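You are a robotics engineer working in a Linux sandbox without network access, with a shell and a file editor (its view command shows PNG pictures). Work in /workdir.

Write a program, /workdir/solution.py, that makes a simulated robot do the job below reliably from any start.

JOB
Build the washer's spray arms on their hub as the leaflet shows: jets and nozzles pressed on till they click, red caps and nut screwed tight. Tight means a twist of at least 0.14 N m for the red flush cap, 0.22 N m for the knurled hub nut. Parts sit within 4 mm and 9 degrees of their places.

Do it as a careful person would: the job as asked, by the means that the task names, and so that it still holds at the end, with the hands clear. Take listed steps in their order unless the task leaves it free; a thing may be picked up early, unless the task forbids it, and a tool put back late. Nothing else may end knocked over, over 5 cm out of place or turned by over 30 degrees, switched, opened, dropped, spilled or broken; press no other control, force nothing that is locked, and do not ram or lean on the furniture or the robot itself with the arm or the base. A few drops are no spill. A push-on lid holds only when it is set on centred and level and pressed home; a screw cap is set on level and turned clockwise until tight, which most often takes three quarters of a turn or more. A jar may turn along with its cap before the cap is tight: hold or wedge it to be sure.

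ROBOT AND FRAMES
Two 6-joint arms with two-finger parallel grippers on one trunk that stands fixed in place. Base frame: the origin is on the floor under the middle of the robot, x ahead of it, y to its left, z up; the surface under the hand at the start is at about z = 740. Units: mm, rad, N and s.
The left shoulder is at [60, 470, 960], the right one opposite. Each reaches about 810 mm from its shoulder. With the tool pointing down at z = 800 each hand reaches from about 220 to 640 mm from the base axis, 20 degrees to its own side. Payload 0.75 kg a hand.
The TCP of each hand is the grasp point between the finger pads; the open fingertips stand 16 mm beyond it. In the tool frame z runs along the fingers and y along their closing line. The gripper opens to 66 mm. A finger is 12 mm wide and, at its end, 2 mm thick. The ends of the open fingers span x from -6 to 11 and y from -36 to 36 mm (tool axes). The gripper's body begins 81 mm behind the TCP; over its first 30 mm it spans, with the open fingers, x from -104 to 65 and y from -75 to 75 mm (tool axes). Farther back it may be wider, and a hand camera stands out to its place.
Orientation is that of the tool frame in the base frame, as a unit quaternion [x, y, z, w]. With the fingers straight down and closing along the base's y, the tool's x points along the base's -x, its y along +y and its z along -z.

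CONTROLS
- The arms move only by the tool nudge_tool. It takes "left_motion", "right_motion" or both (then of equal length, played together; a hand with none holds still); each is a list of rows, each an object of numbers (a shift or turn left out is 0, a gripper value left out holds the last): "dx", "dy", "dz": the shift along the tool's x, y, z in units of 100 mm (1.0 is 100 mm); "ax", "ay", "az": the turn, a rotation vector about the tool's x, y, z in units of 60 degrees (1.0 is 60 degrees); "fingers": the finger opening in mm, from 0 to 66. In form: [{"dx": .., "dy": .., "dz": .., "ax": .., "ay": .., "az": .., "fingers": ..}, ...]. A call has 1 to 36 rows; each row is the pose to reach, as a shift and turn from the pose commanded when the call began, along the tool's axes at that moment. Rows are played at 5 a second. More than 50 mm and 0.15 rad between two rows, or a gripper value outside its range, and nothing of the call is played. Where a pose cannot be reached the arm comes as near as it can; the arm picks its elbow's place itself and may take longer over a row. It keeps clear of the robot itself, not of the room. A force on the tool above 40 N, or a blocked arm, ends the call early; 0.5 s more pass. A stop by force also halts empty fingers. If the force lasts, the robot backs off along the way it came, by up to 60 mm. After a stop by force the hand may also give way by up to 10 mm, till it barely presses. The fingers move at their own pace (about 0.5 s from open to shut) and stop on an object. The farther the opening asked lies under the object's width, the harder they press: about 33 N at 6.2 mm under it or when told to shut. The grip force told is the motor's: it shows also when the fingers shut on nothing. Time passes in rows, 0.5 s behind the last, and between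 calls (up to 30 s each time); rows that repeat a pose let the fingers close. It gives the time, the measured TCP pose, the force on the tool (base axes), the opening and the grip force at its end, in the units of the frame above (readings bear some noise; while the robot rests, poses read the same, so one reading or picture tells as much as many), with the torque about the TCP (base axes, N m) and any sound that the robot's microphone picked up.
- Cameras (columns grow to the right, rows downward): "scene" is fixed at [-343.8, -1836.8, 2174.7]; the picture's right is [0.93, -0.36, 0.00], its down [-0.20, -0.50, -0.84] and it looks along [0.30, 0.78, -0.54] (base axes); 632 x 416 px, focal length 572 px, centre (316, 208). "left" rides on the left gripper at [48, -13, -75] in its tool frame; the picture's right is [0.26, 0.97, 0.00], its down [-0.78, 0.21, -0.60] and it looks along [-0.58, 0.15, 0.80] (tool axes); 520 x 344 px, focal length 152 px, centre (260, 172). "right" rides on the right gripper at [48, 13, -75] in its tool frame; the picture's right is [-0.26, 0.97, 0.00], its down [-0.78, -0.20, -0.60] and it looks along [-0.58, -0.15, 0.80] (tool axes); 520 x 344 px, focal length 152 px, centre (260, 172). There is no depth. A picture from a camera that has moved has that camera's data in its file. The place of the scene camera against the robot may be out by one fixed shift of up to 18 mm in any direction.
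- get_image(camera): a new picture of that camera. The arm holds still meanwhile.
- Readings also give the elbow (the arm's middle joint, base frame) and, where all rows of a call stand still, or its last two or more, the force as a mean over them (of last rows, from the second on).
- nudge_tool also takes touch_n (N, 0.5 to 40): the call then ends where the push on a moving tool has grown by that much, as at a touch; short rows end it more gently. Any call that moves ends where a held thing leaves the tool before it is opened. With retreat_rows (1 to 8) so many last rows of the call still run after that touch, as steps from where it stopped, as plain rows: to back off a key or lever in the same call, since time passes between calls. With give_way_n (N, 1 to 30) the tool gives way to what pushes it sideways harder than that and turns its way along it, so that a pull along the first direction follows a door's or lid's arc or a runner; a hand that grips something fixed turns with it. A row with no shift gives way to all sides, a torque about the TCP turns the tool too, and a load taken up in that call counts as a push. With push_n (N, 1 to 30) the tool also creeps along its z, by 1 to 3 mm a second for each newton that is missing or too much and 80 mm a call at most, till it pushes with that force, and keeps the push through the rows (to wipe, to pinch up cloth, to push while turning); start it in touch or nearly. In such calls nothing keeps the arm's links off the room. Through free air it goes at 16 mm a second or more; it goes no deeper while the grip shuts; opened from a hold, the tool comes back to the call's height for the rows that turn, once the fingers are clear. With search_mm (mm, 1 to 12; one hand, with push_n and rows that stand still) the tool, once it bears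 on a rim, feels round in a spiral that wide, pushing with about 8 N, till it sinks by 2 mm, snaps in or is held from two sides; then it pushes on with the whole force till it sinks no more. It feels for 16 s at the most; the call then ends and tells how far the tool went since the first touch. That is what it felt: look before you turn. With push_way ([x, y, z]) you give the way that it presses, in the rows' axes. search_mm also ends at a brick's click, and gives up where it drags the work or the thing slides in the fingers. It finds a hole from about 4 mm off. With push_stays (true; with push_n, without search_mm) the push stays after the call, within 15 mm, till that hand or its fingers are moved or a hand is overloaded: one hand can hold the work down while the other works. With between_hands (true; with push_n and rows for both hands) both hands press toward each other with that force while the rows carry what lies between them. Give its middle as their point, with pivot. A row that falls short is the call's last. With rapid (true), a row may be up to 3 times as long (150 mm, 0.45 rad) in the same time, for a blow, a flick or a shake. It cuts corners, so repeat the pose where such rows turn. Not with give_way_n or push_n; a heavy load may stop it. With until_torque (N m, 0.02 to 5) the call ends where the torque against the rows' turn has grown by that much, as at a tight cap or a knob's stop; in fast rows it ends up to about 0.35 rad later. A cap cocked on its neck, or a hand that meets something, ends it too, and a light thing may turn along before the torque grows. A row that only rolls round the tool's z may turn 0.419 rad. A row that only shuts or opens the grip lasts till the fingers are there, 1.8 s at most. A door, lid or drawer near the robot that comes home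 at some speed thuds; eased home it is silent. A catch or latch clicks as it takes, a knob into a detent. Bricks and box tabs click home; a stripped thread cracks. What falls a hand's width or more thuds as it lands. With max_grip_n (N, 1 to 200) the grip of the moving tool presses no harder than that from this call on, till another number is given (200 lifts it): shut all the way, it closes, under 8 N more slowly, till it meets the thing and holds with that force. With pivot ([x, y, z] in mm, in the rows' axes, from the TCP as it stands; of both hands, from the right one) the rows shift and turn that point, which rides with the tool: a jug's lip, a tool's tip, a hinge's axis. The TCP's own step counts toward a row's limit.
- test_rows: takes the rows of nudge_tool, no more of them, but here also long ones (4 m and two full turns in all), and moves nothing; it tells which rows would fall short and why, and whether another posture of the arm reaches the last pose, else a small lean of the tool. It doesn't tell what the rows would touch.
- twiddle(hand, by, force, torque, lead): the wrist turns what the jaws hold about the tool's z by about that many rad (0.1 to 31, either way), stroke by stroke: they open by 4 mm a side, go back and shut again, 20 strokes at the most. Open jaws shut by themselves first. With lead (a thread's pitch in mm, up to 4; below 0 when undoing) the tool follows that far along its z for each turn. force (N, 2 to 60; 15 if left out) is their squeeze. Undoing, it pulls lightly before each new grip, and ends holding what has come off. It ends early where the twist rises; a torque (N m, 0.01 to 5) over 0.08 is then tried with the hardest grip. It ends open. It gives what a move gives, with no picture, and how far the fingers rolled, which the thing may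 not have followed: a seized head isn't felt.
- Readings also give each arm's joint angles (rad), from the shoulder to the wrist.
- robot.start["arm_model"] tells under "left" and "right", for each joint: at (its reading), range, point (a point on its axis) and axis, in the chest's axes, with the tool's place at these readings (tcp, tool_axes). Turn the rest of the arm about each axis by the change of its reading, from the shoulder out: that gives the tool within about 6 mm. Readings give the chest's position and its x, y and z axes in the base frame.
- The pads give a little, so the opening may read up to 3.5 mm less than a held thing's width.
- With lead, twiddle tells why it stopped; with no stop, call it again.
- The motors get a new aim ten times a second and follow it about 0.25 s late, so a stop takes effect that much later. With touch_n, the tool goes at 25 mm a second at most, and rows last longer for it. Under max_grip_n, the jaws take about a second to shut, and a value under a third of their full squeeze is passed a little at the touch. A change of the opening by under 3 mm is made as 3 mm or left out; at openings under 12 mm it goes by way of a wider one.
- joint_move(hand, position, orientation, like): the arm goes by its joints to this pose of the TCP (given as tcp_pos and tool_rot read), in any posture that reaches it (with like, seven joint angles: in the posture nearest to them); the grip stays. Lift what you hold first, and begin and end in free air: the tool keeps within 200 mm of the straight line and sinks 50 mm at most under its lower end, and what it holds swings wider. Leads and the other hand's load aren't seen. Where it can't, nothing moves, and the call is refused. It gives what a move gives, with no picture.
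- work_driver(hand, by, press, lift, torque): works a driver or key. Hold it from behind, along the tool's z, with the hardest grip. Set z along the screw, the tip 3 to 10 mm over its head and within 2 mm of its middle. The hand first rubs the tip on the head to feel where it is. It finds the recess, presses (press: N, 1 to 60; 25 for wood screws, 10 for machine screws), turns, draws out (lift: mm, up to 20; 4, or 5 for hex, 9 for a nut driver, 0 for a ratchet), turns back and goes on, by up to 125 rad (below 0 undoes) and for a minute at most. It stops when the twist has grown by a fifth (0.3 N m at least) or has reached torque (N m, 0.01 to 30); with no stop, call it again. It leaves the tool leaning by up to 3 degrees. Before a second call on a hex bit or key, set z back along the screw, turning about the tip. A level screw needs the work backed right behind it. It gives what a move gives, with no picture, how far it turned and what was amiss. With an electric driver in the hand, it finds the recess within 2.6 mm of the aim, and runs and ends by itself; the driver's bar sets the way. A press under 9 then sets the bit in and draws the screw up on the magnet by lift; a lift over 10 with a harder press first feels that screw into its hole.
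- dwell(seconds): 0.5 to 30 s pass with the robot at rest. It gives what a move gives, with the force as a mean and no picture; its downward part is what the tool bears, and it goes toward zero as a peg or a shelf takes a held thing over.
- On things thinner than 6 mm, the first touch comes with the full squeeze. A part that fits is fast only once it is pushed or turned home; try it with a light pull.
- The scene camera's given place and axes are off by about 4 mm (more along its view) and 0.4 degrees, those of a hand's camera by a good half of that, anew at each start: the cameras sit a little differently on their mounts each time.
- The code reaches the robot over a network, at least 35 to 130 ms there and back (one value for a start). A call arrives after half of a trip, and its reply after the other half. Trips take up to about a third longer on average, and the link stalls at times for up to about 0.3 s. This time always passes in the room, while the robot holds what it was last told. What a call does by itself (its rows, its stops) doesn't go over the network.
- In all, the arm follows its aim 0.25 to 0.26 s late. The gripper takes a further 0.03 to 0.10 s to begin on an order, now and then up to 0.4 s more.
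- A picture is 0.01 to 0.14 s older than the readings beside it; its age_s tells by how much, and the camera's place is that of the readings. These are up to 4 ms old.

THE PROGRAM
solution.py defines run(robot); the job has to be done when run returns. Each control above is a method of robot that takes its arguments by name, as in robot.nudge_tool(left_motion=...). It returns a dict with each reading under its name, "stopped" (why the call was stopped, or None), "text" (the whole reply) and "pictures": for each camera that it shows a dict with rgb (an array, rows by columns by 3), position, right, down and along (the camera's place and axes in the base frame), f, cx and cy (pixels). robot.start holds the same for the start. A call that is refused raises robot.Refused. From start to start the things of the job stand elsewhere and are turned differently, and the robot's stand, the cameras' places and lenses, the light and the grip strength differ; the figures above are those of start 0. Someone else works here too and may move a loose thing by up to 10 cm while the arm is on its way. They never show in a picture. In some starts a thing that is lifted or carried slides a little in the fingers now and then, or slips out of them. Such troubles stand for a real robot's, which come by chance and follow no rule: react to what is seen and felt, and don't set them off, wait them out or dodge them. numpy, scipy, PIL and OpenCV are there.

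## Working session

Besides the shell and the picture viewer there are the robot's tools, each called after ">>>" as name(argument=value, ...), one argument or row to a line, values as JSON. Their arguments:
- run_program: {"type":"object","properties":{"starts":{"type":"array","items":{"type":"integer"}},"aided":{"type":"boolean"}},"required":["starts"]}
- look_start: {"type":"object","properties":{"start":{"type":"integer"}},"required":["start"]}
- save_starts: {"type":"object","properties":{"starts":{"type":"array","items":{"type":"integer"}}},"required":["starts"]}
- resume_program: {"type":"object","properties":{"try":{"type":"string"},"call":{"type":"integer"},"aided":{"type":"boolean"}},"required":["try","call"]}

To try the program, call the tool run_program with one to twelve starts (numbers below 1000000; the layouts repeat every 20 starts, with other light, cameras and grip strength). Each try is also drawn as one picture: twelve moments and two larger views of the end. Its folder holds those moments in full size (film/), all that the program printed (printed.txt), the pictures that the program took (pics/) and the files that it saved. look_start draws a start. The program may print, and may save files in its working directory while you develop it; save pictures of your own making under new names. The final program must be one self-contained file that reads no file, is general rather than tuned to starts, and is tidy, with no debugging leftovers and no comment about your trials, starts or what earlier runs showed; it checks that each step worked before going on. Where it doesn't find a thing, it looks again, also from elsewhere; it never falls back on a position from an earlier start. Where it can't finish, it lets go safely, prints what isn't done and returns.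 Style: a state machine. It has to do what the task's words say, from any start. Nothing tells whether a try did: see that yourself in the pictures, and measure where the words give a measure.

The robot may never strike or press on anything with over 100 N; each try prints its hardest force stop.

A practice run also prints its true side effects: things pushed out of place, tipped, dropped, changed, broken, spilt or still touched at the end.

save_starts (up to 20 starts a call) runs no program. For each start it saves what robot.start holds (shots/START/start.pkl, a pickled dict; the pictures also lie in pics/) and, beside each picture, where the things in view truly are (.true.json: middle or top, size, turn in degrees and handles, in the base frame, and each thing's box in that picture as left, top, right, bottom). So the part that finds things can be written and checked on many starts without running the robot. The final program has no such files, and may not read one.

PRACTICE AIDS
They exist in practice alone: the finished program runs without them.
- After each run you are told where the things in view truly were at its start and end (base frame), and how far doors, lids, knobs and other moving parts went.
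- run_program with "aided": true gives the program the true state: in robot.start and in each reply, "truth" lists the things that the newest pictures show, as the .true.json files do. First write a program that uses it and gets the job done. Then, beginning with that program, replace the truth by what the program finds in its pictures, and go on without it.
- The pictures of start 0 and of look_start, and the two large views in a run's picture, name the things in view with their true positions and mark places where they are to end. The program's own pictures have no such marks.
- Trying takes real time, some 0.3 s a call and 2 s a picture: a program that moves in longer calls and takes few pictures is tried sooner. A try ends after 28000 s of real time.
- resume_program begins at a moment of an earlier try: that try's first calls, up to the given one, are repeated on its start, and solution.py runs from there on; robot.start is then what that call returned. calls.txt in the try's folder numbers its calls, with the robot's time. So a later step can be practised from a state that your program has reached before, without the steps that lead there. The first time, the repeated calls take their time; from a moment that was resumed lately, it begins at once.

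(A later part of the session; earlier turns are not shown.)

```bash
cd /workdir && cat mk.sh && wc -l src/* && cat src/a_kin.py src/b_hand.py
```

```text
#!/bin/sh
cd /workdir
cat src/a_kin.py src/b_hand.py src/c_parts.py src/d_view.py src/e_survey.py src/f_plan.py src/g_job.py > solution.py
[ "$1" = final ] || cat src/x_rec.py >> solution.py
python3 -c "import ast;ast.parse(open('solution.py').read())" && wc -l solution.py
  125 src/a_kin.py
  204 src/b_hand.py
  157 src/c_parts.py
  267 src/d_view.py
  170 src/e_survey.py
  129 src/f_plan.py
  655 src/g_job.py
   13 src/t_noise.py
   10 src/t_survey.py
   59 src/x_rec.py
 1789 total
import copy
import functools
import itertools
import math
from typing import NamedTuple

import cv2
import numpy as np
from scipy.linalg import block_diag
from scipy.spatial.transform import Rotation

TABLE = 740.0
UP = np.array([0.0, 0.0, 1.0])
rad = math.radians


# ---------------------------------------------------------------- arm model

UPPER_ARM = np.array([59.55, 0.0, 300.0])
FOREARM = 300.0
WRIST_TO_TCP = 199.8


def rot_x(a):
    c, s = math.cos(a), math.sin(a)
    return np.array([[1, 0, 0], [0, c, -s], [0, s, c]])


def rot_y(a):
    c, s = math.cos(a), math.sin(a)
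    return np.array([[c, 0, s], [0, 1, 0], [-s, 0, c]])


def rot_z(a):
    c, s = math.cos(a), math.sin(a)
    return np.array([[c, -s, 0], [s, c, 0], [0, 0, 1]])


def from_rotvec(v):
    return cv2.Rodrigues(np.asarray(v, float))[0]


def to_rotvec(R):
    return Rotation.from_matrix(R).as_rotvec()


def wrap(angle, period=2 * math.pi):
    return (angle + period / 2) % period - period / 2


def norm(v):
    return float(np.linalg.norm(v))


def tool_axes(yaw, tilt):
    """Fingers down, then swung up by tilt toward the heading yaw; the jaws close level."""
    return rot_z(yaw) @ rot_y(math.pi - tilt)


def yaw_tilt(R):
    yaw = math.atan2(-R[0, 1], R[1, 1])
    return yaw, math.atan2(R[0, 2] * math.cos(yaw) + R[1, 2] * math.sin(yaw), -R[2, 2])


def shoulder(side):
    return np.array([60.0, 470.0 * side, 960.0])


def chain(side, q):
    """The TCP's pose, and each joint's axis with a point on it."""
    R0 = rot_z(-side * q[0])
    R1 = R0 @ rot_y(q[1])
    R2 = R1 @ rot_y(q[2])
    R3 = R2 @ rot_z(-side * q[3])
    R = R3 @ rot_y(q[4]) @ rot_z(-side * q[5])
    base = shoulder(side)
    elbow = base + R1 @ UPPER_ARM
    wrist = elbow + R2[:, 2] * FOREARM
    axes = np.array([-side * UP, R0[:, 1], R0[:, 1], -side * R2[:, 2], R3[:, 1], -side * R[:, 2]])
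    return wrist + R[:, 2] * WRIST_TO_TCP, R, axes, np.array([base, base, elbow, wrist, wrist, wrist])


def forward(side, q):
    return chain(side, q)[:2]


def inverse(side, p, R, roll=0.0):
    """Joint angles for a pose, elbow up and forearm rolled nearest to roll; None out of reach."""
    w = p - R[:, 2] * WRIST_TO_TCP - shoulder(side)
    upper, bend = norm(UPPER_ARM), math.atan2(UPPER_ARM[0], UPPER_ARM[2])
    c = (w @ w - upper ** 2 - FOREARM ** 2) / (2 * upper * FOREARM)
    if abs(c) > 1:
        return None
    e, heading = math.acos(c), math.atan2(w[1], w[0])
    q1 = (math.atan2(math.hypot(w[0], w[1]), w[2]) - bend
          - math.atan2(FOREARM * math.sin(e), upper + FOREARM * math.cos(e)))
    M = (rot_z(heading) @ rot_y(q1 + e + bend)).T @ R
    q3 = roll + wrap(-side * math.atan2(M[1, 2], M[0, 2]) - roll, math.pi)
    M = rot_z(side * q3) @ M
    return np.array([-side * heading, q1, e + bend, q3, math.atan2(M[0, 2], M[2, 2]),
                     -side * math.atan2(M[1, 0], M[1, 1])])


def jacobian(side, q, point=None):
    """Rows 0-2: mm that a point of the tool moves per rad; rows 3-5: the tool's turn."""
    p, _, axes, points = chain(side, q)
    return np.vstack([np.cross(axes, (p if point is None else point) - points).T, axes.T])


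def gravity_torque(side, q):
    _, R, axes, points = chain(side, q)
    torque = np.zeros(6)
    for last, kg, centre in ((1, 0.8, (points[1] + points[2]) / 2), (2, 0.8, (points[2] + points[3]) / 2),
                             (5, 1.0, points[3] + 80 * R[:, 2])):
        arm = (centre - points[:last + 1]) / 1000
        torque[:last + 1] += 9.81 * kg * (axes[:last + 1, 1] * arm[:, 0] - axes[:last + 1, 0] * arm[:, 1])
    return torque


def fit_angles(side, q, p, R, lever):
    """Sharpens the coarse joint readings by a finer reading of the tool's pose."""
    p0, R0 = forward(side, q)
    J = jacobian(side, q) * np.array([1, 1, 1, lever, lever, lever])[:, None]
    miss = np.r_[p - p0, to_rotvec(R @ R0.T) * lever]
    return q + np.linalg.solve(J.T @ J + 60.0 ** 2 * np.eye(6), J.T @ miss)


# ---------------------------------------------------------------- moving a hand

PAD = np.array([3.5, 0.0, 11.0])                         # middle of the pads' ends, tool frame
STIFFNESS = np.array([48, 260, 227, 78, 80, 12.0])       # N m per rad of each joint's servo
SAG = np.array([0, 2.4, 2.2, 15, 13, 0]) * 1e-3          # rad per N m of gravity
FRICTION = np.array([4, 11, 6.5, 1.5, 1, 1.5]) * 1e-3    # rad by which a joint trails its command
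LEARNING = np.array([0.6, 0.6, 0.5, 0.4, 0.35, 0.4])     # share of a joint's miss that is corrected
JOINT_RANGE = np.array([[-2.9, -1.7, 0.36, -2.9, -1.7, -2.9], [2.9, 1.19, 2.9, 2.9, 2.1, 2.9]])


class Setback(Exception):
    """A step did not go as planned."""


def true_pose(side, q, errors):
    """The TCP's pose at the motor angles q, given the arm's errors: 6 joint offsets, 4 joint
    compliances, 3 shifts and 2 leans of its foot, and 3 turns of its camera."""
    p, R = forward(side, q + joint_errors(side, q, errors))
    lean = from_rotvec([*errors[13:15], 0])
    return shoulder(side) + errors[10:13] + lean @ (p - shoulder(side)), lean @ R


def joint_errors(side, q, errors):
    return errors[:6] + np.r_[0, errors[6:10], 0] * gravity_torque(side, q)


class Hand:
    """One arm, steered joint by joint with its sag and friction allowed for."""

    def __init__(self, robot, name):
        self.robot, self.name = robot, name
        self.side = 1 if name == "left" else -1
        self.errors = np.zeros(18)
        self.way = np.zeros(6)
        self.forth, self.back = FRICTION.copy(), -FRICTION
        self.heard, self.adrift = "", True
        self.read(robot.start)
        self.command = self.q - SAG * gravity_torque(self.side, self.q)
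        self.goal = self.pose()

    def read(self, reply):
        def reading(key):
            return np.array(reply[f"{self.name}_{key}"], float)

        axes = Rotation.from_quat(reading("tool_rot")).as_matrix()
        self.q = fit_angles(self.side, reading("joint angles")[[0, 1, 3, 4, 5, 6]],
                            reading("tcp_pos"), axes, 100)
        self.force = reading("mean force" if f"{self.name}_mean force" in reply else "force")
        self.torque = reading("wrist_torque")
        self.opening, self.squeeze = float(reading("opening")), float(reading("finger_force"))
        self.heard += str(reply.get("heard", ""))

    def pose(self, q=None):
        return true_pose(self.side, self.q if q is None else q, self.errors)

    def angles(self, p, R, roll=0.0):
        """Motor angles that truly bring the TCP to a pose; None where there are none."""
        lean, foot = from_rotvec([*self.errors[13:15], 0]), shoulder(self.side)
        q = inverse(self.side, foot + lean.T @ (p - foot - self.errors[10:13]), lean.T @ R, roll)
        if q is None:
            return None
        q = q - joint_errors(self.side, q - joint_errors(self.side, q, self.errors), self.errors)
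        return q if (q > JOINT_RANGE[0]).all() and (q < JOINT_RANGE[1]).all() else None

    def azimuth(self, p):
        return math.atan2(p[1] - shoulder(self.side)[1], p[0] - shoulder(self.side)[0])

    def send(self, commands, fingers=None, **options):
        """Plays joint commands as rows of the tool."""
        p0, R0 = forward(self.side, self.command)
        rows = []
        for q in commands:
            p, R = forward(self.side, q)
            step = np.r_[R0.T @ (p - p0) / 100, to_rotvec(R0.T @ R) / rad(60)]
            rows.append(dict(zip(("dx", "dy", "dz", "ax", "ay", "az"), step.tolist())))
            if fingers is not None:
                rows[-1]["fingers"] = float(np.clip(fingers, 0, 66))
        reply = self.robot.nudge_tool(**{f"{self.name}_motion": rows}, **options)
        self.read(reply)
        self.command = commands[-1]
        if reply["stopped"]:
            self.command, self.goal = self.q - SAG * gravity_torque(self.side, self.q), self.pose()
            self.adrift = True
            raise Setback(f"the {self.name} hand was stopped: {reply['stopped'][:90]}")

    def drive(self, path, fingers=None, rest=1, push=None, free=True, way=None, **options):
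        """Leads the joints along a path, each ahead by what it trails in the way it goes. With push,
        the pads bear on with that force. In free air, what is missing at the end corrects that lead."""
        commands, last, previous, turned_at = [], self.q, self.command, self.q
        for q in path:
            moves = abs(q - last) > 0.0025
            now = np.where(moves, np.sign(q - last), self.way) if way is None else np.array(way, float)
            turned_at = np.where(now != self.way, last, turned_at)
            self.way, last = now, np.where(moves, q, last)
            lead = (self.forth * (1 + now) + self.back * (1 - now)) / 2
            command = q - SAG * gravity_torque(self.side, q) + lead
            if push is not None:
                p, R = forward(self.side, q)
                command += jacobian(self.side, q, p + R @ PAD)[:3].T @ push / 1000 / STIFFNESS
            (p0, R0), (p1, R1) = forward(self.side, previous), forward(self.side, command)
            steps = 1 + int(max(norm(p1 - p0) / 40, norm(to_rotvec(R0.T @ R1)) / 0.13,
                                abs(command - previous).max() / 0.2))
            commands += list(np.linspace(previous, command, steps + 1)[1:])
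            previous = command
        commands += [previous] * rest
        for i in range(0, len(commands), 36):
            self.send(commands[i:i + 36], fingers, **options)
        if free:
            lesson = np.clip(path[-1] - self.q, -0.012, 0.012) * LEARNING * (abs(path[-1] - turned_at) > 0.007)
            self.forth = np.clip(self.forth + lesson * (self.way > 0), FRICTION - 0.012, FRICTION + 0.012)
            self.back = np.clip(self.back + lesson * (self.way < 0), -FRICTION - 0.012, 0.012 - FRICTION)

    def angles_after(self, last, p, R):
        """The angles for a pose that follow on the angles last. A straight wrist is a chance to unwind."""
        return self.angles(p, R, last[3] if abs(last[4]) > 0.1 else 0.0)

    def track(self, poses, last):
        path = []
        for p, R in poses:
            last = self.angles_after(last, p, R)
            if last is None:
                raise Setback(f"the {self.name} hand cannot reach {p.round()}")
            path.append(last)
        return path

    def follow(self, poses, **options):
        path = self.track(poses, self.q)
        self.goal = poses[-1]
        self.drive([q for q in path[:-1] if abs(q[4]) > 0.1] + path[-1:], **options)

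    def line(self, p, R=None, step=10.0, **options):
        p0, R0 = self.goal
        turn = np.zeros(3) if R is None else to_rotvec(R0.T @ R)
        steps = max(1, math.ceil(max(norm(p - p0) / step, norm(turn) / 0.1)))
        self.follow([(p0 + (p - p0) * s, R0 @ from_rotvec(turn * s))
                     for s in np.linspace(0, 1, steps + 1)[1:]], **options)

    def within_reach(self, p, R):
        """The position nearest to p, toward the shoulder or away from it, that the hand reaches with these axes."""
        wrist = (p - R[:, 2] * WRIST_TO_TCP - shoulder(self.side)) * [1, 1, 0]
        way = wrist / norm(wrist) * (-1 if norm(wrist) > 260 else 1)
        return next((p + by * way for by in range(0, 240, 3) if self.angles(p + by * way, R) is not None), p)

    def rise(self, q, by):
        """Joint path straight up from the angles q, as far as the reach allows."""
        (p, R), path = self.pose(q), [q]
        for dz in np.linspace(0, by, math.ceil(by / 25) + 1)[1:]:
            q = self.angles_after(path[-1], self.within_reach(p + UP * dz, R), R)
            if q is not None and (abs(q[4]) > 0.15 or dz == by):
                path.append(q)
        return path

    def travel(self, p, R, shortfall, **options):
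        """Goes up, across by the joints, and straight down to a pose.
        shortfall(p, R) tells how much higher the hand has to be to pass a pose safely."""
        up = self.rise(self.q, shortfall(*self.pose()))
        down = self.rise(*self.track([(p, R)], np.zeros(6)), shortfall(p, R))[::-1]
        steps = math.ceil(max(abs(down[0] - up[-1]) * [25, 25, 18, 9, 12, 9]))
        across = np.linspace(up[-1], down[0], steps + 1)[1:-1]
        for _ in range(2):
            poses = [self.pose(q) for q in across]
            lifts = np.array([shortfall(*pose) for pose in poses])
            for i, q in enumerate(across):
                lift = max(lifts - 18 * np.maximum(abs(np.arange(len(lifts)) - i) - 1, 0))
                q[1] -= lift / max(norm((poses[i][0] - shoulder(self.side))[:2]), 250)
        self.goal = p, R
        self.drive(up[1:] + list(across) + down, **options)

    def miss(self):
        return self.pose()[0] - self.goal[0]

    def blocked(self):
        return self.miss()[2] > 3.5 and self.force[2] > 8

    def come_down(self, p, R, run_up=8.0, **options):
        """Reaches a pose from run_up above it, with every joint under way."""
        above, q = self.track([(self.within_reach(p + UP * run_up, R), R), (p, R)], self.q)
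        start = np.where(abs(above - q) > 0.008, above, q - 0.008 * np.where(self.way < 0, -1, 1))
        self.goal = p, R
        self.drive([start, *np.linspace(start, q, 2 + int(run_up / 4))], **options)

    def settle(self, tolerance, tries=3):
        for _ in range(tries):
            if norm(self.miss() * [1, 1, 0.5]) < tolerance or self.blocked():
                break
            self.come_down(*self.goal)

    def set_fingers(self, opening, rest=3):
        self.send([self.command] * rest, opening)

    def relax(self, **options):
        """Takes the load off the joints where they stand."""
        self.goal = self.pose()
        self.drive([self.q], free=False, way=np.zeros(6), **options)

    def anchor(self):
        """Tells the robot, in free air, which pose counts as commanded, if a stop has left that in doubt."""
        if self.adrift:
            p, R = forward(self.side, self.command)
            self.read(self.robot.joint_move(hand=self.name, position=p.tolist(),
                                            orientation=Rotation.from_matrix(R).as_quat().tolist()))
            self.adrift = False
```

```bash
cd /workdir && cat src/c_parts.py src/d_view.py
```

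```text
# ---------------------------------------------------------------- the parts (mm)

def circle(radius, x=0.0, y=0.0):
    a = np.linspace(0, 2 * math.pi, max(24, int(5 * radius)), endpoint=False)
    return np.c_[x + radius * np.cos(a), y + radius * np.sin(a)]


def outline(quarter):
    """Closed anticlockwise line, a point each mm, from its first quarter."""
    quarter = np.array(quarter, float)
    half = np.vstack([quarter, quarter[::-1] * [-1, 1]])
    corners = np.vstack([half, -half, half[:1]])
    run = np.r_[0, np.cumsum(np.linalg.norm(np.diff(corners, axis=0), axis=1))]
    at = np.arange(0, run[-1] - 0.5, 1.0)
    return np.c_[np.interp(at, run, corners[:, 0]), np.interp(at, run, corners[:, 1])]


def lathe(profile, x=0.0, z=0.0):
    return np.vstack([np.c_[c, np.full(len(c), z + h)] for r, h in profile for c in [circle(r, x)]])


# How the inside of an edge differs from its outside, as weights of red, green and blue.
DARK, BLUISH, BRASS, ANY = (-0.33, -0.33, -0.33), (-2.0, 0.0, 1.8), (1.2, 0.5, -1.2), None
BLUE, RED, YELLOW, GREEN = (-1.0, 0.0, 0.6), (0.6, -1.0, 0.0), (0.45, 0.3, -1.0), (-0.7, 0.6, -0.3)


class Body:
    """A convex piece, seen by its silhouette."""

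    def __init__(self, points, colour):
        self.points, self.colour, self.x = points, colour, round(points[:, 0].mean())

    def edges(self, view, p, R):
        points = self.points @ R.T + p
        pixels, depth = view.project(points)
        if depth.min() < 15:
            return np.zeros((0, 3)), np.zeros((0, 2))
        ring = cv2.convexHull(pixels.astype("f4"), returnPoints=False)[:, 0]
        ring = np.r_[ring, ring[0]]
        run = np.r_[0, np.cumsum(np.linalg.norm(np.diff(pixels[ring], axis=0), axis=1))]
        at = np.arange(1.0, run[-1], 2.0)
        side = np.searchsorted(run, at) - 1
        along = (pixels[ring[side + 1]] - pixels[ring[side]]) / np.diff(run)[side, None]
        return np.array([np.interp(at, run, c) for c in points[ring].T]).T, along[:, ::-1] * [1, -1]


class Wall:
    """An upright wall along a line: its foot shows where it faces the camera, else its top."""

    def __init__(self, line, foot, top, colour, near_only=False):
        self.line, self.foot, self.top, self.colour = line, foot, top, colour
        self.near_only, self.x = near_only, round(line[:, 0].mean())
        along = np.roll(line, -1, 0) - np.roll(line, 1, 0)
        self.along = np.c_[along / np.linalg.norm(along, axis=1)[:, None], np.zeros(len(line))]
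        self.outward = np.cross(self.along, UP)

    def edges(self, view, p, R):
        eye = R.T @ (view.position - p)
        facing = ((eye[:2] - self.line) * self.outward[:, :2]).sum(1) > 0
        points = np.c_[self.line, np.where(facing, self.foot, self.top)] @ R.T + p
        pixels, depth = view.project(points)
        along = view.project(points + self.along @ R.T)[0] - pixels
        length = np.linalg.norm(along, axis=1) + 1e-6
        spaced = np.diff(np.cumsum(length.clip(0, 2.5)) // 2.5, prepend=0) > 0
        keep = spaced & (depth > 15) & (eye[2] > self.top + 3) & (facing | (not self.near_only))
        return points[keep], (along[:, ::-1] * [-1, 1] / length[:, None])[keep]


class Kind:
    """What is known of one sort of part. Its frame is at the middle of its underside.
    pieces are what the cameras see; blocks, as (x, half length, half width, rounding, top), the room it takes."""

    def __init__(self, name, length, width, height, pieces, blocks=None, grip_height=5.0, colour=None):
        self.name, self.length, self.width, self.height = name, length, width, height
        self.pieces, self.grip_height, self.colour = pieces, grip_height, colour
        self.blocks = np.array(blocks or [(0, 0, 0, width / 2, height)], float)
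        self.long = length > width
        self.jaws = min(66.0, width + 16.0)
        rim = pieces[0].line[::10] if self.long else circle(width / 2)[::int(width / 4)]
        self.underside = np.c_[rim, np.zeros(len(rim))]
        self.hull = np.vstack([self.underside, self.underside + UP * self.blocks[0, 4]])

    def fitted_with(self, seats):
        """The looks of an arm that carries the parts of some seats in place of their pegs."""
        fitted = copy.copy(self)
        fitted.pieces = [piece for piece in self.pieces if piece.x not in [seat.offset for seat in seats]] + [
            Body(seat.kind.pieces[0].points + [seat.offset, 0, seat.height], seat.kind.colour) for seat in seats]
        return fitted


def coloured(name, profile, colour, grip_height=5.0):
    width = 2 * max(r for r, _ in profile)
    return Kind(name, width, width, profile[-1][1], [Body(lathe(profile), colour)], None, grip_height, colour)


WASH_LINE = outline([(172, 0), (172, 7), (167, 14), (158, 17), (38, 20), (16, 26), (0, 26)])
RINSE_LINE = outline([(146, 0), (146, 4), (140, 9.5), (34, 10.5), (12, 21), (0, 21)])
JET_PEGS, CAP_STUDS, NOZZLE_PEGS = (50, -50, 95, -95), (152, -152), (130, 90, 50, -50, -90, -130)
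SHAFT_TOP, STUD_TOP = 115.0, 129.0

HUB = Kind("hub", 110, 110, STUD_TOP, [Wall(outline([(55, 0), (55, 55), (0, 55)]), 0, 6, DARK)],
           [(0, 55, 55, 0, 11), (0, 0, 0, 27, 30), (0, 6, 9, 0, SHAFT_TOP), (0, 0, 0, 4, STUD_TOP)])
JET = coloured("blue jet", [(9.4, 0), (9.4, 12), (7.3, 15.5), (3.5, 18)], BLUE)
NOZZLE = coloured("yellow nozzle", [(7.8, 0), (7.8, 11.5), (4, 17)], YELLOW)
CAP = coloured("red cap", [(13.4, 0), (13.4, 14.5), (12.4, 16)], RED)
SPACER = coloured("green spacer", [(17, 0), (17, 26)], GREEN, 8)
RING = Kind("white ring", 40, 40, 9, [Wall(circle(20), 0, 9, ANY), Wall(circle(11.5), 9, 9, ANY)], None, 2)
NUT = Kind("hub nut", 36, 36, 17,
           [Wall(circle(17.5), 3.5, 17, ANY), Wall(circle(17.5), 17, 17, ANY, near_only=True),
            *[Wall(circle(radius), 16.4, 16.4, DARK) for radius in (4.4, 4.5, 4.6)]])
WASH_ARM = Kind("wash arm", 344, 52, 33,
                [Wall(WASH_LINE, 0, 24, BLUISH), Wall(outline([(9.8, 0), (9.8, 6.8), (0, 6.8)]), 24, 24, ANY),
                 *[Wall(circle(2.5, x), 33, 33, DARK) for x in JET_PEGS]],
                [(0, 154, 0, 19, 24), (0, 14, 0, 26, 24), *[(x, 0, 0, 5.5, 33) for x in JET_PEGS + CAP_STUDS]], 6)
RINSE_ARM = Kind("rinse arm", 292, 42, 24,
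                 [Wall(RINSE_LINE, 0, 16, DARK),
                  *[Body(lathe([(4, 16), (4, 23), (3, 24)], x), BRASS) for x in NOZZLE_PEGS]],
                 [(0, 136, 0, 10.5, 16), (0, 6, 0, 21, 16), *[(x, 0, 0, 4, 24) for x in NOZZLE_PEGS]], 3)


class Thing:
    """One part, and where it is thought to be."""

    def __init__(self, kind, p, yaw=0.0):
        self.kind, self.p, self.R = kind, np.array(p, float), rot_z(yaw)
        self.match = 0.0

    @property
    def yaw(self):
        return math.atan2(self.R[1, 0], self.R[0, 0])

    def at(self, points):
        return np.asarray(points, float) @ self.R.T + self.p

    def blocks(self):
        """Rows of x, y, the cosine and sine of the turn, half length, half width, rounding and top."""
        own, way = self.kind.blocks, np.array([math.cos(self.yaw), math.sin(self.yaw)])
        return np.c_[self.p[:2] + own[:, :1] * way, np.tile(way, (len(own), 1)), own[:, 1:4], self.p[2] + own[:, 4]]


def gaps(points, blocks):
    """Level and upright distances from each point to each block, negative inside."""
    dx, dy = points[:, :1] - blocks[:, 0], points[:, 1:2] - blocks[:, 1]
    along = np.maximum(abs(dx * blocks[:, 2] + dy * blocks[:, 3]) - blocks[:, 4], 0)
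    across = np.maximum(abs(dy * blocks[:, 2] - dx * blocks[:, 3]) - blocks[:, 5], 0)
    return np.hypot(along, across) - blocks[:, 6], points[:, 2:] - blocks[:, 7]


def blocks_of(things):
    return np.vstack([thing.blocks() for thing in things] + [[(1e4, 0, 1, 0, 0, 0, 0, 0)]])


def room_around(thing, others):
    """The level distance from a thing to the nearest of some others."""
    return gaps(thing.at(np.vstack([thing.kind.underside, [0, 0, 0]])), blocks_of(others))[0].min()


# ---------------------------------------------------------------- pictures

# A finger in the tool frame, y counted from its inner face: convex lumps, and edges with the span used.
FINGER_LUMPS = ([(8.6, 2.4, 16), (8.6, 0, 16), (-1, 0, 16), (21, 28, -44), (21, 0, -44), (-26, 5, -55), (-26, 28, -55)],
                [(x, y, z) for x, z in ((19, -38), (26, -45), (29, -52), (24, -62), (-20, -62)) for y in (0, 26)])
FINGER_EDGES = (((8.6, 2.45, 16), (15.94, 18.15, -20), 0.1, 0.8), ((6, 0, 16), (-0.88, 0, 16), 0.25, 0.75),
                ((-0.88, 0, 16), (-21.17, 5.64, -40), 0.05, 0.8))
EDGE_SHRINK = 0.3       # pixels by which a light ground eats into a darker thing


class Camera:
    """The camera on a hand."""

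    def __init__(self, hand):
        self.hand = hand
        picture = hand.robot.start["pictures"][hand.name]
        p, R = forward(hand.side, hand.q)
        self.mount, self.mount_axes = R.T @ (picture["position"] - p), R.T @ self.axes(picture)
        self.mount_error = np.zeros(3)
        self.white = np.full(3, 140.0)

    @staticmethod
    def axes(picture):
        left, _, right = np.linalg.svd(np.array([picture[k] for k in ("right", "down", "along")], float).T)
        return left @ right

    def shoot(self):
        return View(self, self.hand.robot.get_image(camera=self.hand.name)["pictures"][self.hand.name])

    def learn_white(self, views):
        """Takes the table's colour as neutral."""
        xs, ys = np.arange(320, 660, 8.0), np.arange(-400, 400, 8.0)
        colours = np.vstack([image[seen > 0] for view in views for image, seen in [view.ground(TABLE, xs, ys)]])
        colours = colours[colours.max(1) * self.white.max() < 245]
        self.white = self.white * np.median(colours / (colours[:, 1:2] + 0.01), 0) * np.median(colours[:, 1])

    def learn_mount(self, views):
        """Finds from the fingers' edges how the camera truly sits against them."""
        for reach in (12, 8, 5, 3, 2):
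            rows, misses = [], []
            for view in views:
                view.place()
                for sign, (a, b, begin, end) in itertools.product((1, -1), FINGER_EDGES):
                    points = view.on_finger(np.linspace(a, b, 2), sign)
                    ends, inside = view.project(points)[0], view.project(view.on_finger([(0, 3, -5)], sign))[0][0]
                    normal = (ends[1] - ends[0])[::-1] * [1, -1] / norm(ends[1] - ends[0])
                    normal *= np.sign(normal @ (ends[0] - inside))
                    count = max(3, int(norm(ends[1] - ends[0]) * (end - begin) / 4))
                    points = points[0] + np.linspace(begin, end, count)[:, None] * (points[1] - points[0])
                    normals = np.tile(normal, (count, 1))
                    offset, contrast = view.strongest(points, normals, DARK, reach)
                    rows.append((-view.gradient(points, normals) @ view.tool[1])[contrast > 0.12])
                    misses.append(offset[contrast > 0.12])
            J, miss = np.vstack(rows), np.concatenate(misses)
            step = np.zeros(3)
            for _ in range(8):
                weight = 1 / (1 + ((miss - J @ step) / (reach / 4)) ** 2)
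                step = np.linalg.solve(J.T @ (J * weight[:, None]) + np.eye(3), J.T @ (weight * miss))
            self.mount_error += step


class View:
    """One picture, with the place that it was taken from."""

    def __init__(self, camera, picture):
        self.camera, self.hand, self.opening = camera, camera.hand, camera.hand.opening
        R = camera.axes(picture) @ camera.mount_axes.T
        self.q = fit_angles(self.hand.side, self.hand.q, picture["position"] - R @ camera.mount, R, 300)
        self.focal, self.centre = float(picture["f"]), np.array([picture["cx"], picture["cy"]], float)
        self.rgb = cv2.GaussianBlur(picture["rgb"].astype("f4"), (0, 0), 0.6)
        self.wobble = np.zeros(6)
        self.place()
        self.mask_fingers()

    def place(self):
        """Puts the camera where the arm's known errors and this picture's own wobble say."""
        self.tool = p, R = self.hand.pose(self.q)
        R = R @ from_rotvec(self.hand.errors[15:])
        self.position = p + R @ (self.camera.mount + self.camera.mount_error) + self.wobble[:3]
        self.axes = from_rotvec(self.wobble[3:]) @ R @ self.camera.mount_axes

    def by_errors(self):
        """How the camera shifts and turns with each of the arm's errors."""
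        side, (p, R), foot = self.hand.side, self.tool, shoulder(self.hand.side)
        bent = self.q + joint_errors(side, self.q, self.hand.errors)
        joints = jacobian(side, bent, self.position - self.hand.errors[10:13])
        flat = np.eye(3)[:2]
        return np.hstack([joints, joints[:, 1:5] * gravity_torque(side, self.q)[1:5], np.eye(6)[:, :3],
                          np.hstack([np.cross(flat, self.position - foot), flat]).T,
                          np.hstack([np.cross(R.T, self.position - p), R.T]).T])

    def on_finger(self, points, sign):
        points = (np.array(points, float) + [0, self.opening / 2, 0]) * [1, sign, 1]
        return points @ self.tool[1].T + self.tool[0]

    def mask_fingers(self):
        self.hidden = np.zeros(self.rgb.shape[:2], "u1")
        self.hidden[int(self.centre[1] + 0.5 * self.focal):] = 1
        for sign, lump in itertools.product((1, -1), FINGER_LUMPS):
            self.mask(self.on_finger(lump, sign))
        self.hidden[:2] = self.hidden[:, :2] = self.hidden[:, -2:] = 1

    def mask(self, points):
        hull = cv2.convexHull(self.project(points)[0].astype("i4"))
        cv2.fillConvexPoly(self.hidden, hull, 1)
        cv2.polylines(self.hidden, [hull], True, 1, 7)

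    def project(self, points):
        local = (points - self.position) @ self.axes
        return local[..., :2] / np.maximum(local[..., 2:], 1.0) * self.focal + self.centre, local[..., 2]

    def at_height(self, pixel, z):
        ray = self.axes @ np.r_[(pixel - self.centre) / self.focal, 1]
        return self.position + ray * (z - self.position[2]) / min(ray[2], -1e-3)

    def shows(self, points):
        pixels, depth = self.project(points)
        column, row = np.clip(pixels, 0, np.array(self.hidden.shape[::-1]) - 1).astype(int).T
        return (self.hidden[row, column].T == 0) & (depth > 15)

    def sample(self, pixels):
        pixels = (pixels - 0.5).astype("f4")
        colours = cv2.remap(self.rgb, pixels[..., 0], pixels[..., 1], cv2.INTER_LINEAR, borderMode=cv2.BORDER_REPLICATE)
        return colours / self.camera.white.astype("f4")

    def ground(self, z, xs, ys):
        """The picture laid flat on a level plane (rows along y), and its pixels per mm there."""
        points = np.stack(np.broadcast_arrays(xs[None], ys[:, None], z), -1)
        pixels, depth = self.project(points)
        sharpness = self.focal * np.sqrt(max(self.position[2] - z, 0) / np.maximum(depth, 15) ** 3)
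        steep = self.position[2] - z > 0.4 * np.linalg.norm(points - self.position, axis=-1)
        return self.sample(pixels), sharpness * steep * self.shows(points)

    def gradient(self, points, normals):
        """Pixels that edge points move along their normals for each mm of shift."""
        local = (points - self.position) @ self.axes
        sideways = -(normals * local[:, :2]).sum(1) / local[:, 2]
        return np.c_[normals, sideways] * self.focal / local[:, 2:] @ self.axes.T

    def contrasts(self, points, normals, colour, reach):
        """Contrast across each edge point, at offsets of half a pixel out to reach."""
        steps = np.arange(-math.ceil(2 * reach) - 3, math.ceil(2 * reach) + 4) / 2
        across = self.project(points)[0][:, None] + steps[:, None] * normals[:, None]
        along = normals[:, None, ::-1] * [1, -1]
        profile = (self.sample(across - along) + self.sample(across) + self.sample(across + along)) / 3
        change = profile[:, :-4] - profile[:, 4:]
        if colour is ANY:
            return steps[2:-2], np.linalg.norm(change, axis=2) / 1.7
        return steps[2:-2] + EDGE_SHRINK, change @ np.array(colour, "f4")

    def strongest(self, points, normals, colour, reach):
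        """Offset and contrast of the likeliest edge near each edge point."""
        steps, contrast = self.contrasts(points, normals, colour, reach)
        before, middle, after = contrast[:, :-2], contrast[:, 1:-1], contrast[:, 2:]
        peaks = np.where((middle >= before) & (middle >= after), middle, 0)
        best = np.arange(len(points)), np.argmax(peaks * np.exp(-0.5 * (steps[1:-1] / reach) ** 2), 1)
        bend = np.minimum(before - 2 * middle + after, -1e-6)[best]
        return steps[1:-1][best[1]] + np.clip(0.25 * (before - after)[best] / bend, -0.5, 0.5), peaks[best]

    def edges(self, thing):
        """The visible edge points of a thing, piece by piece."""
        for piece in thing.kind.pieces:
            points, normals = piece.edges(self, thing.p, thing.R)
            visible = self.shows(points) & (np.linalg.norm(points - self.position, axis=1) < 480)
            if visible.sum() >= 3:
                yield points[visible], normals[visible], piece.colour

    def spots(self, kind, z):
        """Middles of the patches that have a part's colour and size, at its height over z."""
        r, g, b = (self.rgb / self.camera.white.astype("f4")).transpose(2, 0, 1)
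        total = r + g + b + 0.2
        coloured_as = {JET: (b - r > 0.16 * total) & (b > 1.25 * g), CAP: (r - g > 0.22 * total) & (g < 1.5 * b + 0.1),
                       NOZZLE: (g - b > 0.14 * total) & (r - g < 0.2 * total) & (r > 0.95 * g),
                       SPACER: (g - r > 0.12 * total) & (g > 1.15 * b)}[kind]
        _, _, sizes, middles = cv2.connectedComponentsWithStats(coloured_as.astype("u1"))
        found = []
        for size, middle in zip(sizes[1:], middles[1:]):
            p = self.at_height(middle + 0.5, z + kind.height / 2) - UP * kind.height / 2
            if size[4] < 10 or norm(p - self.position) > 520 or self.position[2] - z < 0.25 * norm(p - self.position):
                continue
            points = kind.pieces[0].points + p
            area = cv2.contourArea(cv2.convexHull(self.project(points)[0].astype("f4")))
            if 0.5 * area < size[4] < 1.6 * area and self.shows(points).mean() > 0.85:
                found.append(p)
        return found


# ---------------------------------------------------------------- fitting shapes to pictures

ERROR_SPREAD = np.r_[[0.012] * 3, [0.035] * 3, 0.001, 0.001, 0.006, 0.006, [5.0] * 3, [0.004] * 2, [0.004] * 3]
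FAINTEST_EDGE = 0.05
EDGE_SWELL = 0.3        # pixels by which all of a thing's edges may look too far in or out


def spread(level, height, yaw=1e-5, tilt=1e-5):
    """Covariance of a shift (mm) and a turn (rad)."""
    return np.diag(np.array([level, level, height, tilt, tilt, yaw]) ** 2.0)


WOBBLE = spread(0.5, 0.5, 0.003, 0.003)


def adjust(views, things, reaches, doubts, wobbles=None, hands=()):
    """Moves things, and corrects the hands given, till the drawn edges lie on the seen ones.
    doubts and wobbles are the prior covariances of the things and of the views."""
    priors = [np.diag(ERROR_SPREAD ** 2)] * len(hands) + list(doubts) + list(wobbles or [WOBBLE] * len(views))
    information = block_diag(*map(np.linalg.inv, priors))
    ends = np.cumsum([len(prior) for prior in priors])
    slot = dict(zip([*hands, *things, *views], np.split(np.arange(ends[-1]), ends[:-1])))
    x = np.concatenate([hand.errors for hand in hands] + [np.zeros(6 * len(things))] + [v.wobble for v in views])
    for reach in reaches:
        blocks, tally = [], {thing: np.zeros(2) for thing in things}
        for view in views:
            view.place()
            by_errors = view.by_errors() if view.hand in hands else None
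            for thing in things:
                pieces = [(points, normals, *view.strongest(points, normals, colour, reach))
                          for points, normals, colour in view.edges(thing)]
                if not pieces:
                    continue
                points, normals, offset, contrast = map(np.concatenate, zip(*pieces))
                tally[thing] += ((contrast > FAINTEST_EDGE) & (abs(offset) < 1.2)).sum(), len(offset)
                g = view.gradient(points, normals)
                by_view = -np.hstack([g, np.cross(points - view.position, g)])
                J, columns = [g, np.cross(points - thing.p, g), by_view], [slot[thing], slot[view]]
                if by_errors is not None:
                    J, columns = J + [by_view @ by_errors], columns + [slot[view.hand]]
                weight = (contrast > FAINTEST_EDGE) / (0.5 ** 2 + (0.05 / (contrast + 1e-6)) ** 2)
                blocks.append((np.hstack(J), np.concatenate(columns), offset, weight))
        step = np.zeros(len(x))
        for scale in (reach, reach / 2, reach / 3):
            H, b = information.copy(), -information @ x
            for J, columns, offset, weight in blocks:
                weight = weight / (1 + ((offset - J @ step[columns]) / scale) ** 2) ** 2
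                weighted = J.T * weight
                weighted -= np.outer(weighted.sum(1), weight) / (weight.sum() + EDGE_SWELL ** -2)
                H[np.ix_(columns, columns)] += weighted @ J
                b[columns] += weighted @ offset
            step = np.linalg.solve(H, b)
        x += step
        for hand in hands:
            hand.errors = x[slot[hand]]
        for thing in things:
            thing.p, thing.R = thing.p + step[slot[thing][:3]], from_rotvec(step[slot[thing][3:]]) @ thing.R
            thing.match = tally[thing][0] / max(tally[thing][1], 12)
        for view in views:
            view.wobble = x[slot[view]]
            view.place()


def snap(views, thing, distance, turn=0.0):
    """Shifts and turns a thing to where its edges have most contrast, trying all of a small range."""
    shifts = np.linspace(-distance, distance, 2 * min(int(distance / 0.7), 12) + 1)
    turns = np.linspace(-turn, turn, 2 * min(int(turn / 0.006), 16) + 1)
    tries = np.array(list(itertools.product(shifts, shifts, turns)))
    score = -0.2 * np.linalg.norm(tries / [distance, distance, turn + 1e-9], axis=1)
    for view in views:
        for points, normals, colour in view.edges(thing):
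            g = view.gradient(points, normals)
            offsets = np.c_[g[:, :2], np.cross(points - thing.p, g)[:, 2]] @ tries.T
            steps, contrast = view.contrasts(points, normals, colour, min(abs(offsets).max() + 1, 60))
            index = np.clip(np.round((offsets - steps[0]) * 2).astype(int), 0, len(steps) - 1)
            score += np.take_along_axis(np.tanh(contrast / 0.2), index, 1).sum(0)
    x, y, yaw = tries[np.argmax(score)]
    thing.p, thing.R = thing.p + [x, y, 0], rot_z(yaw) @ thing.R
```

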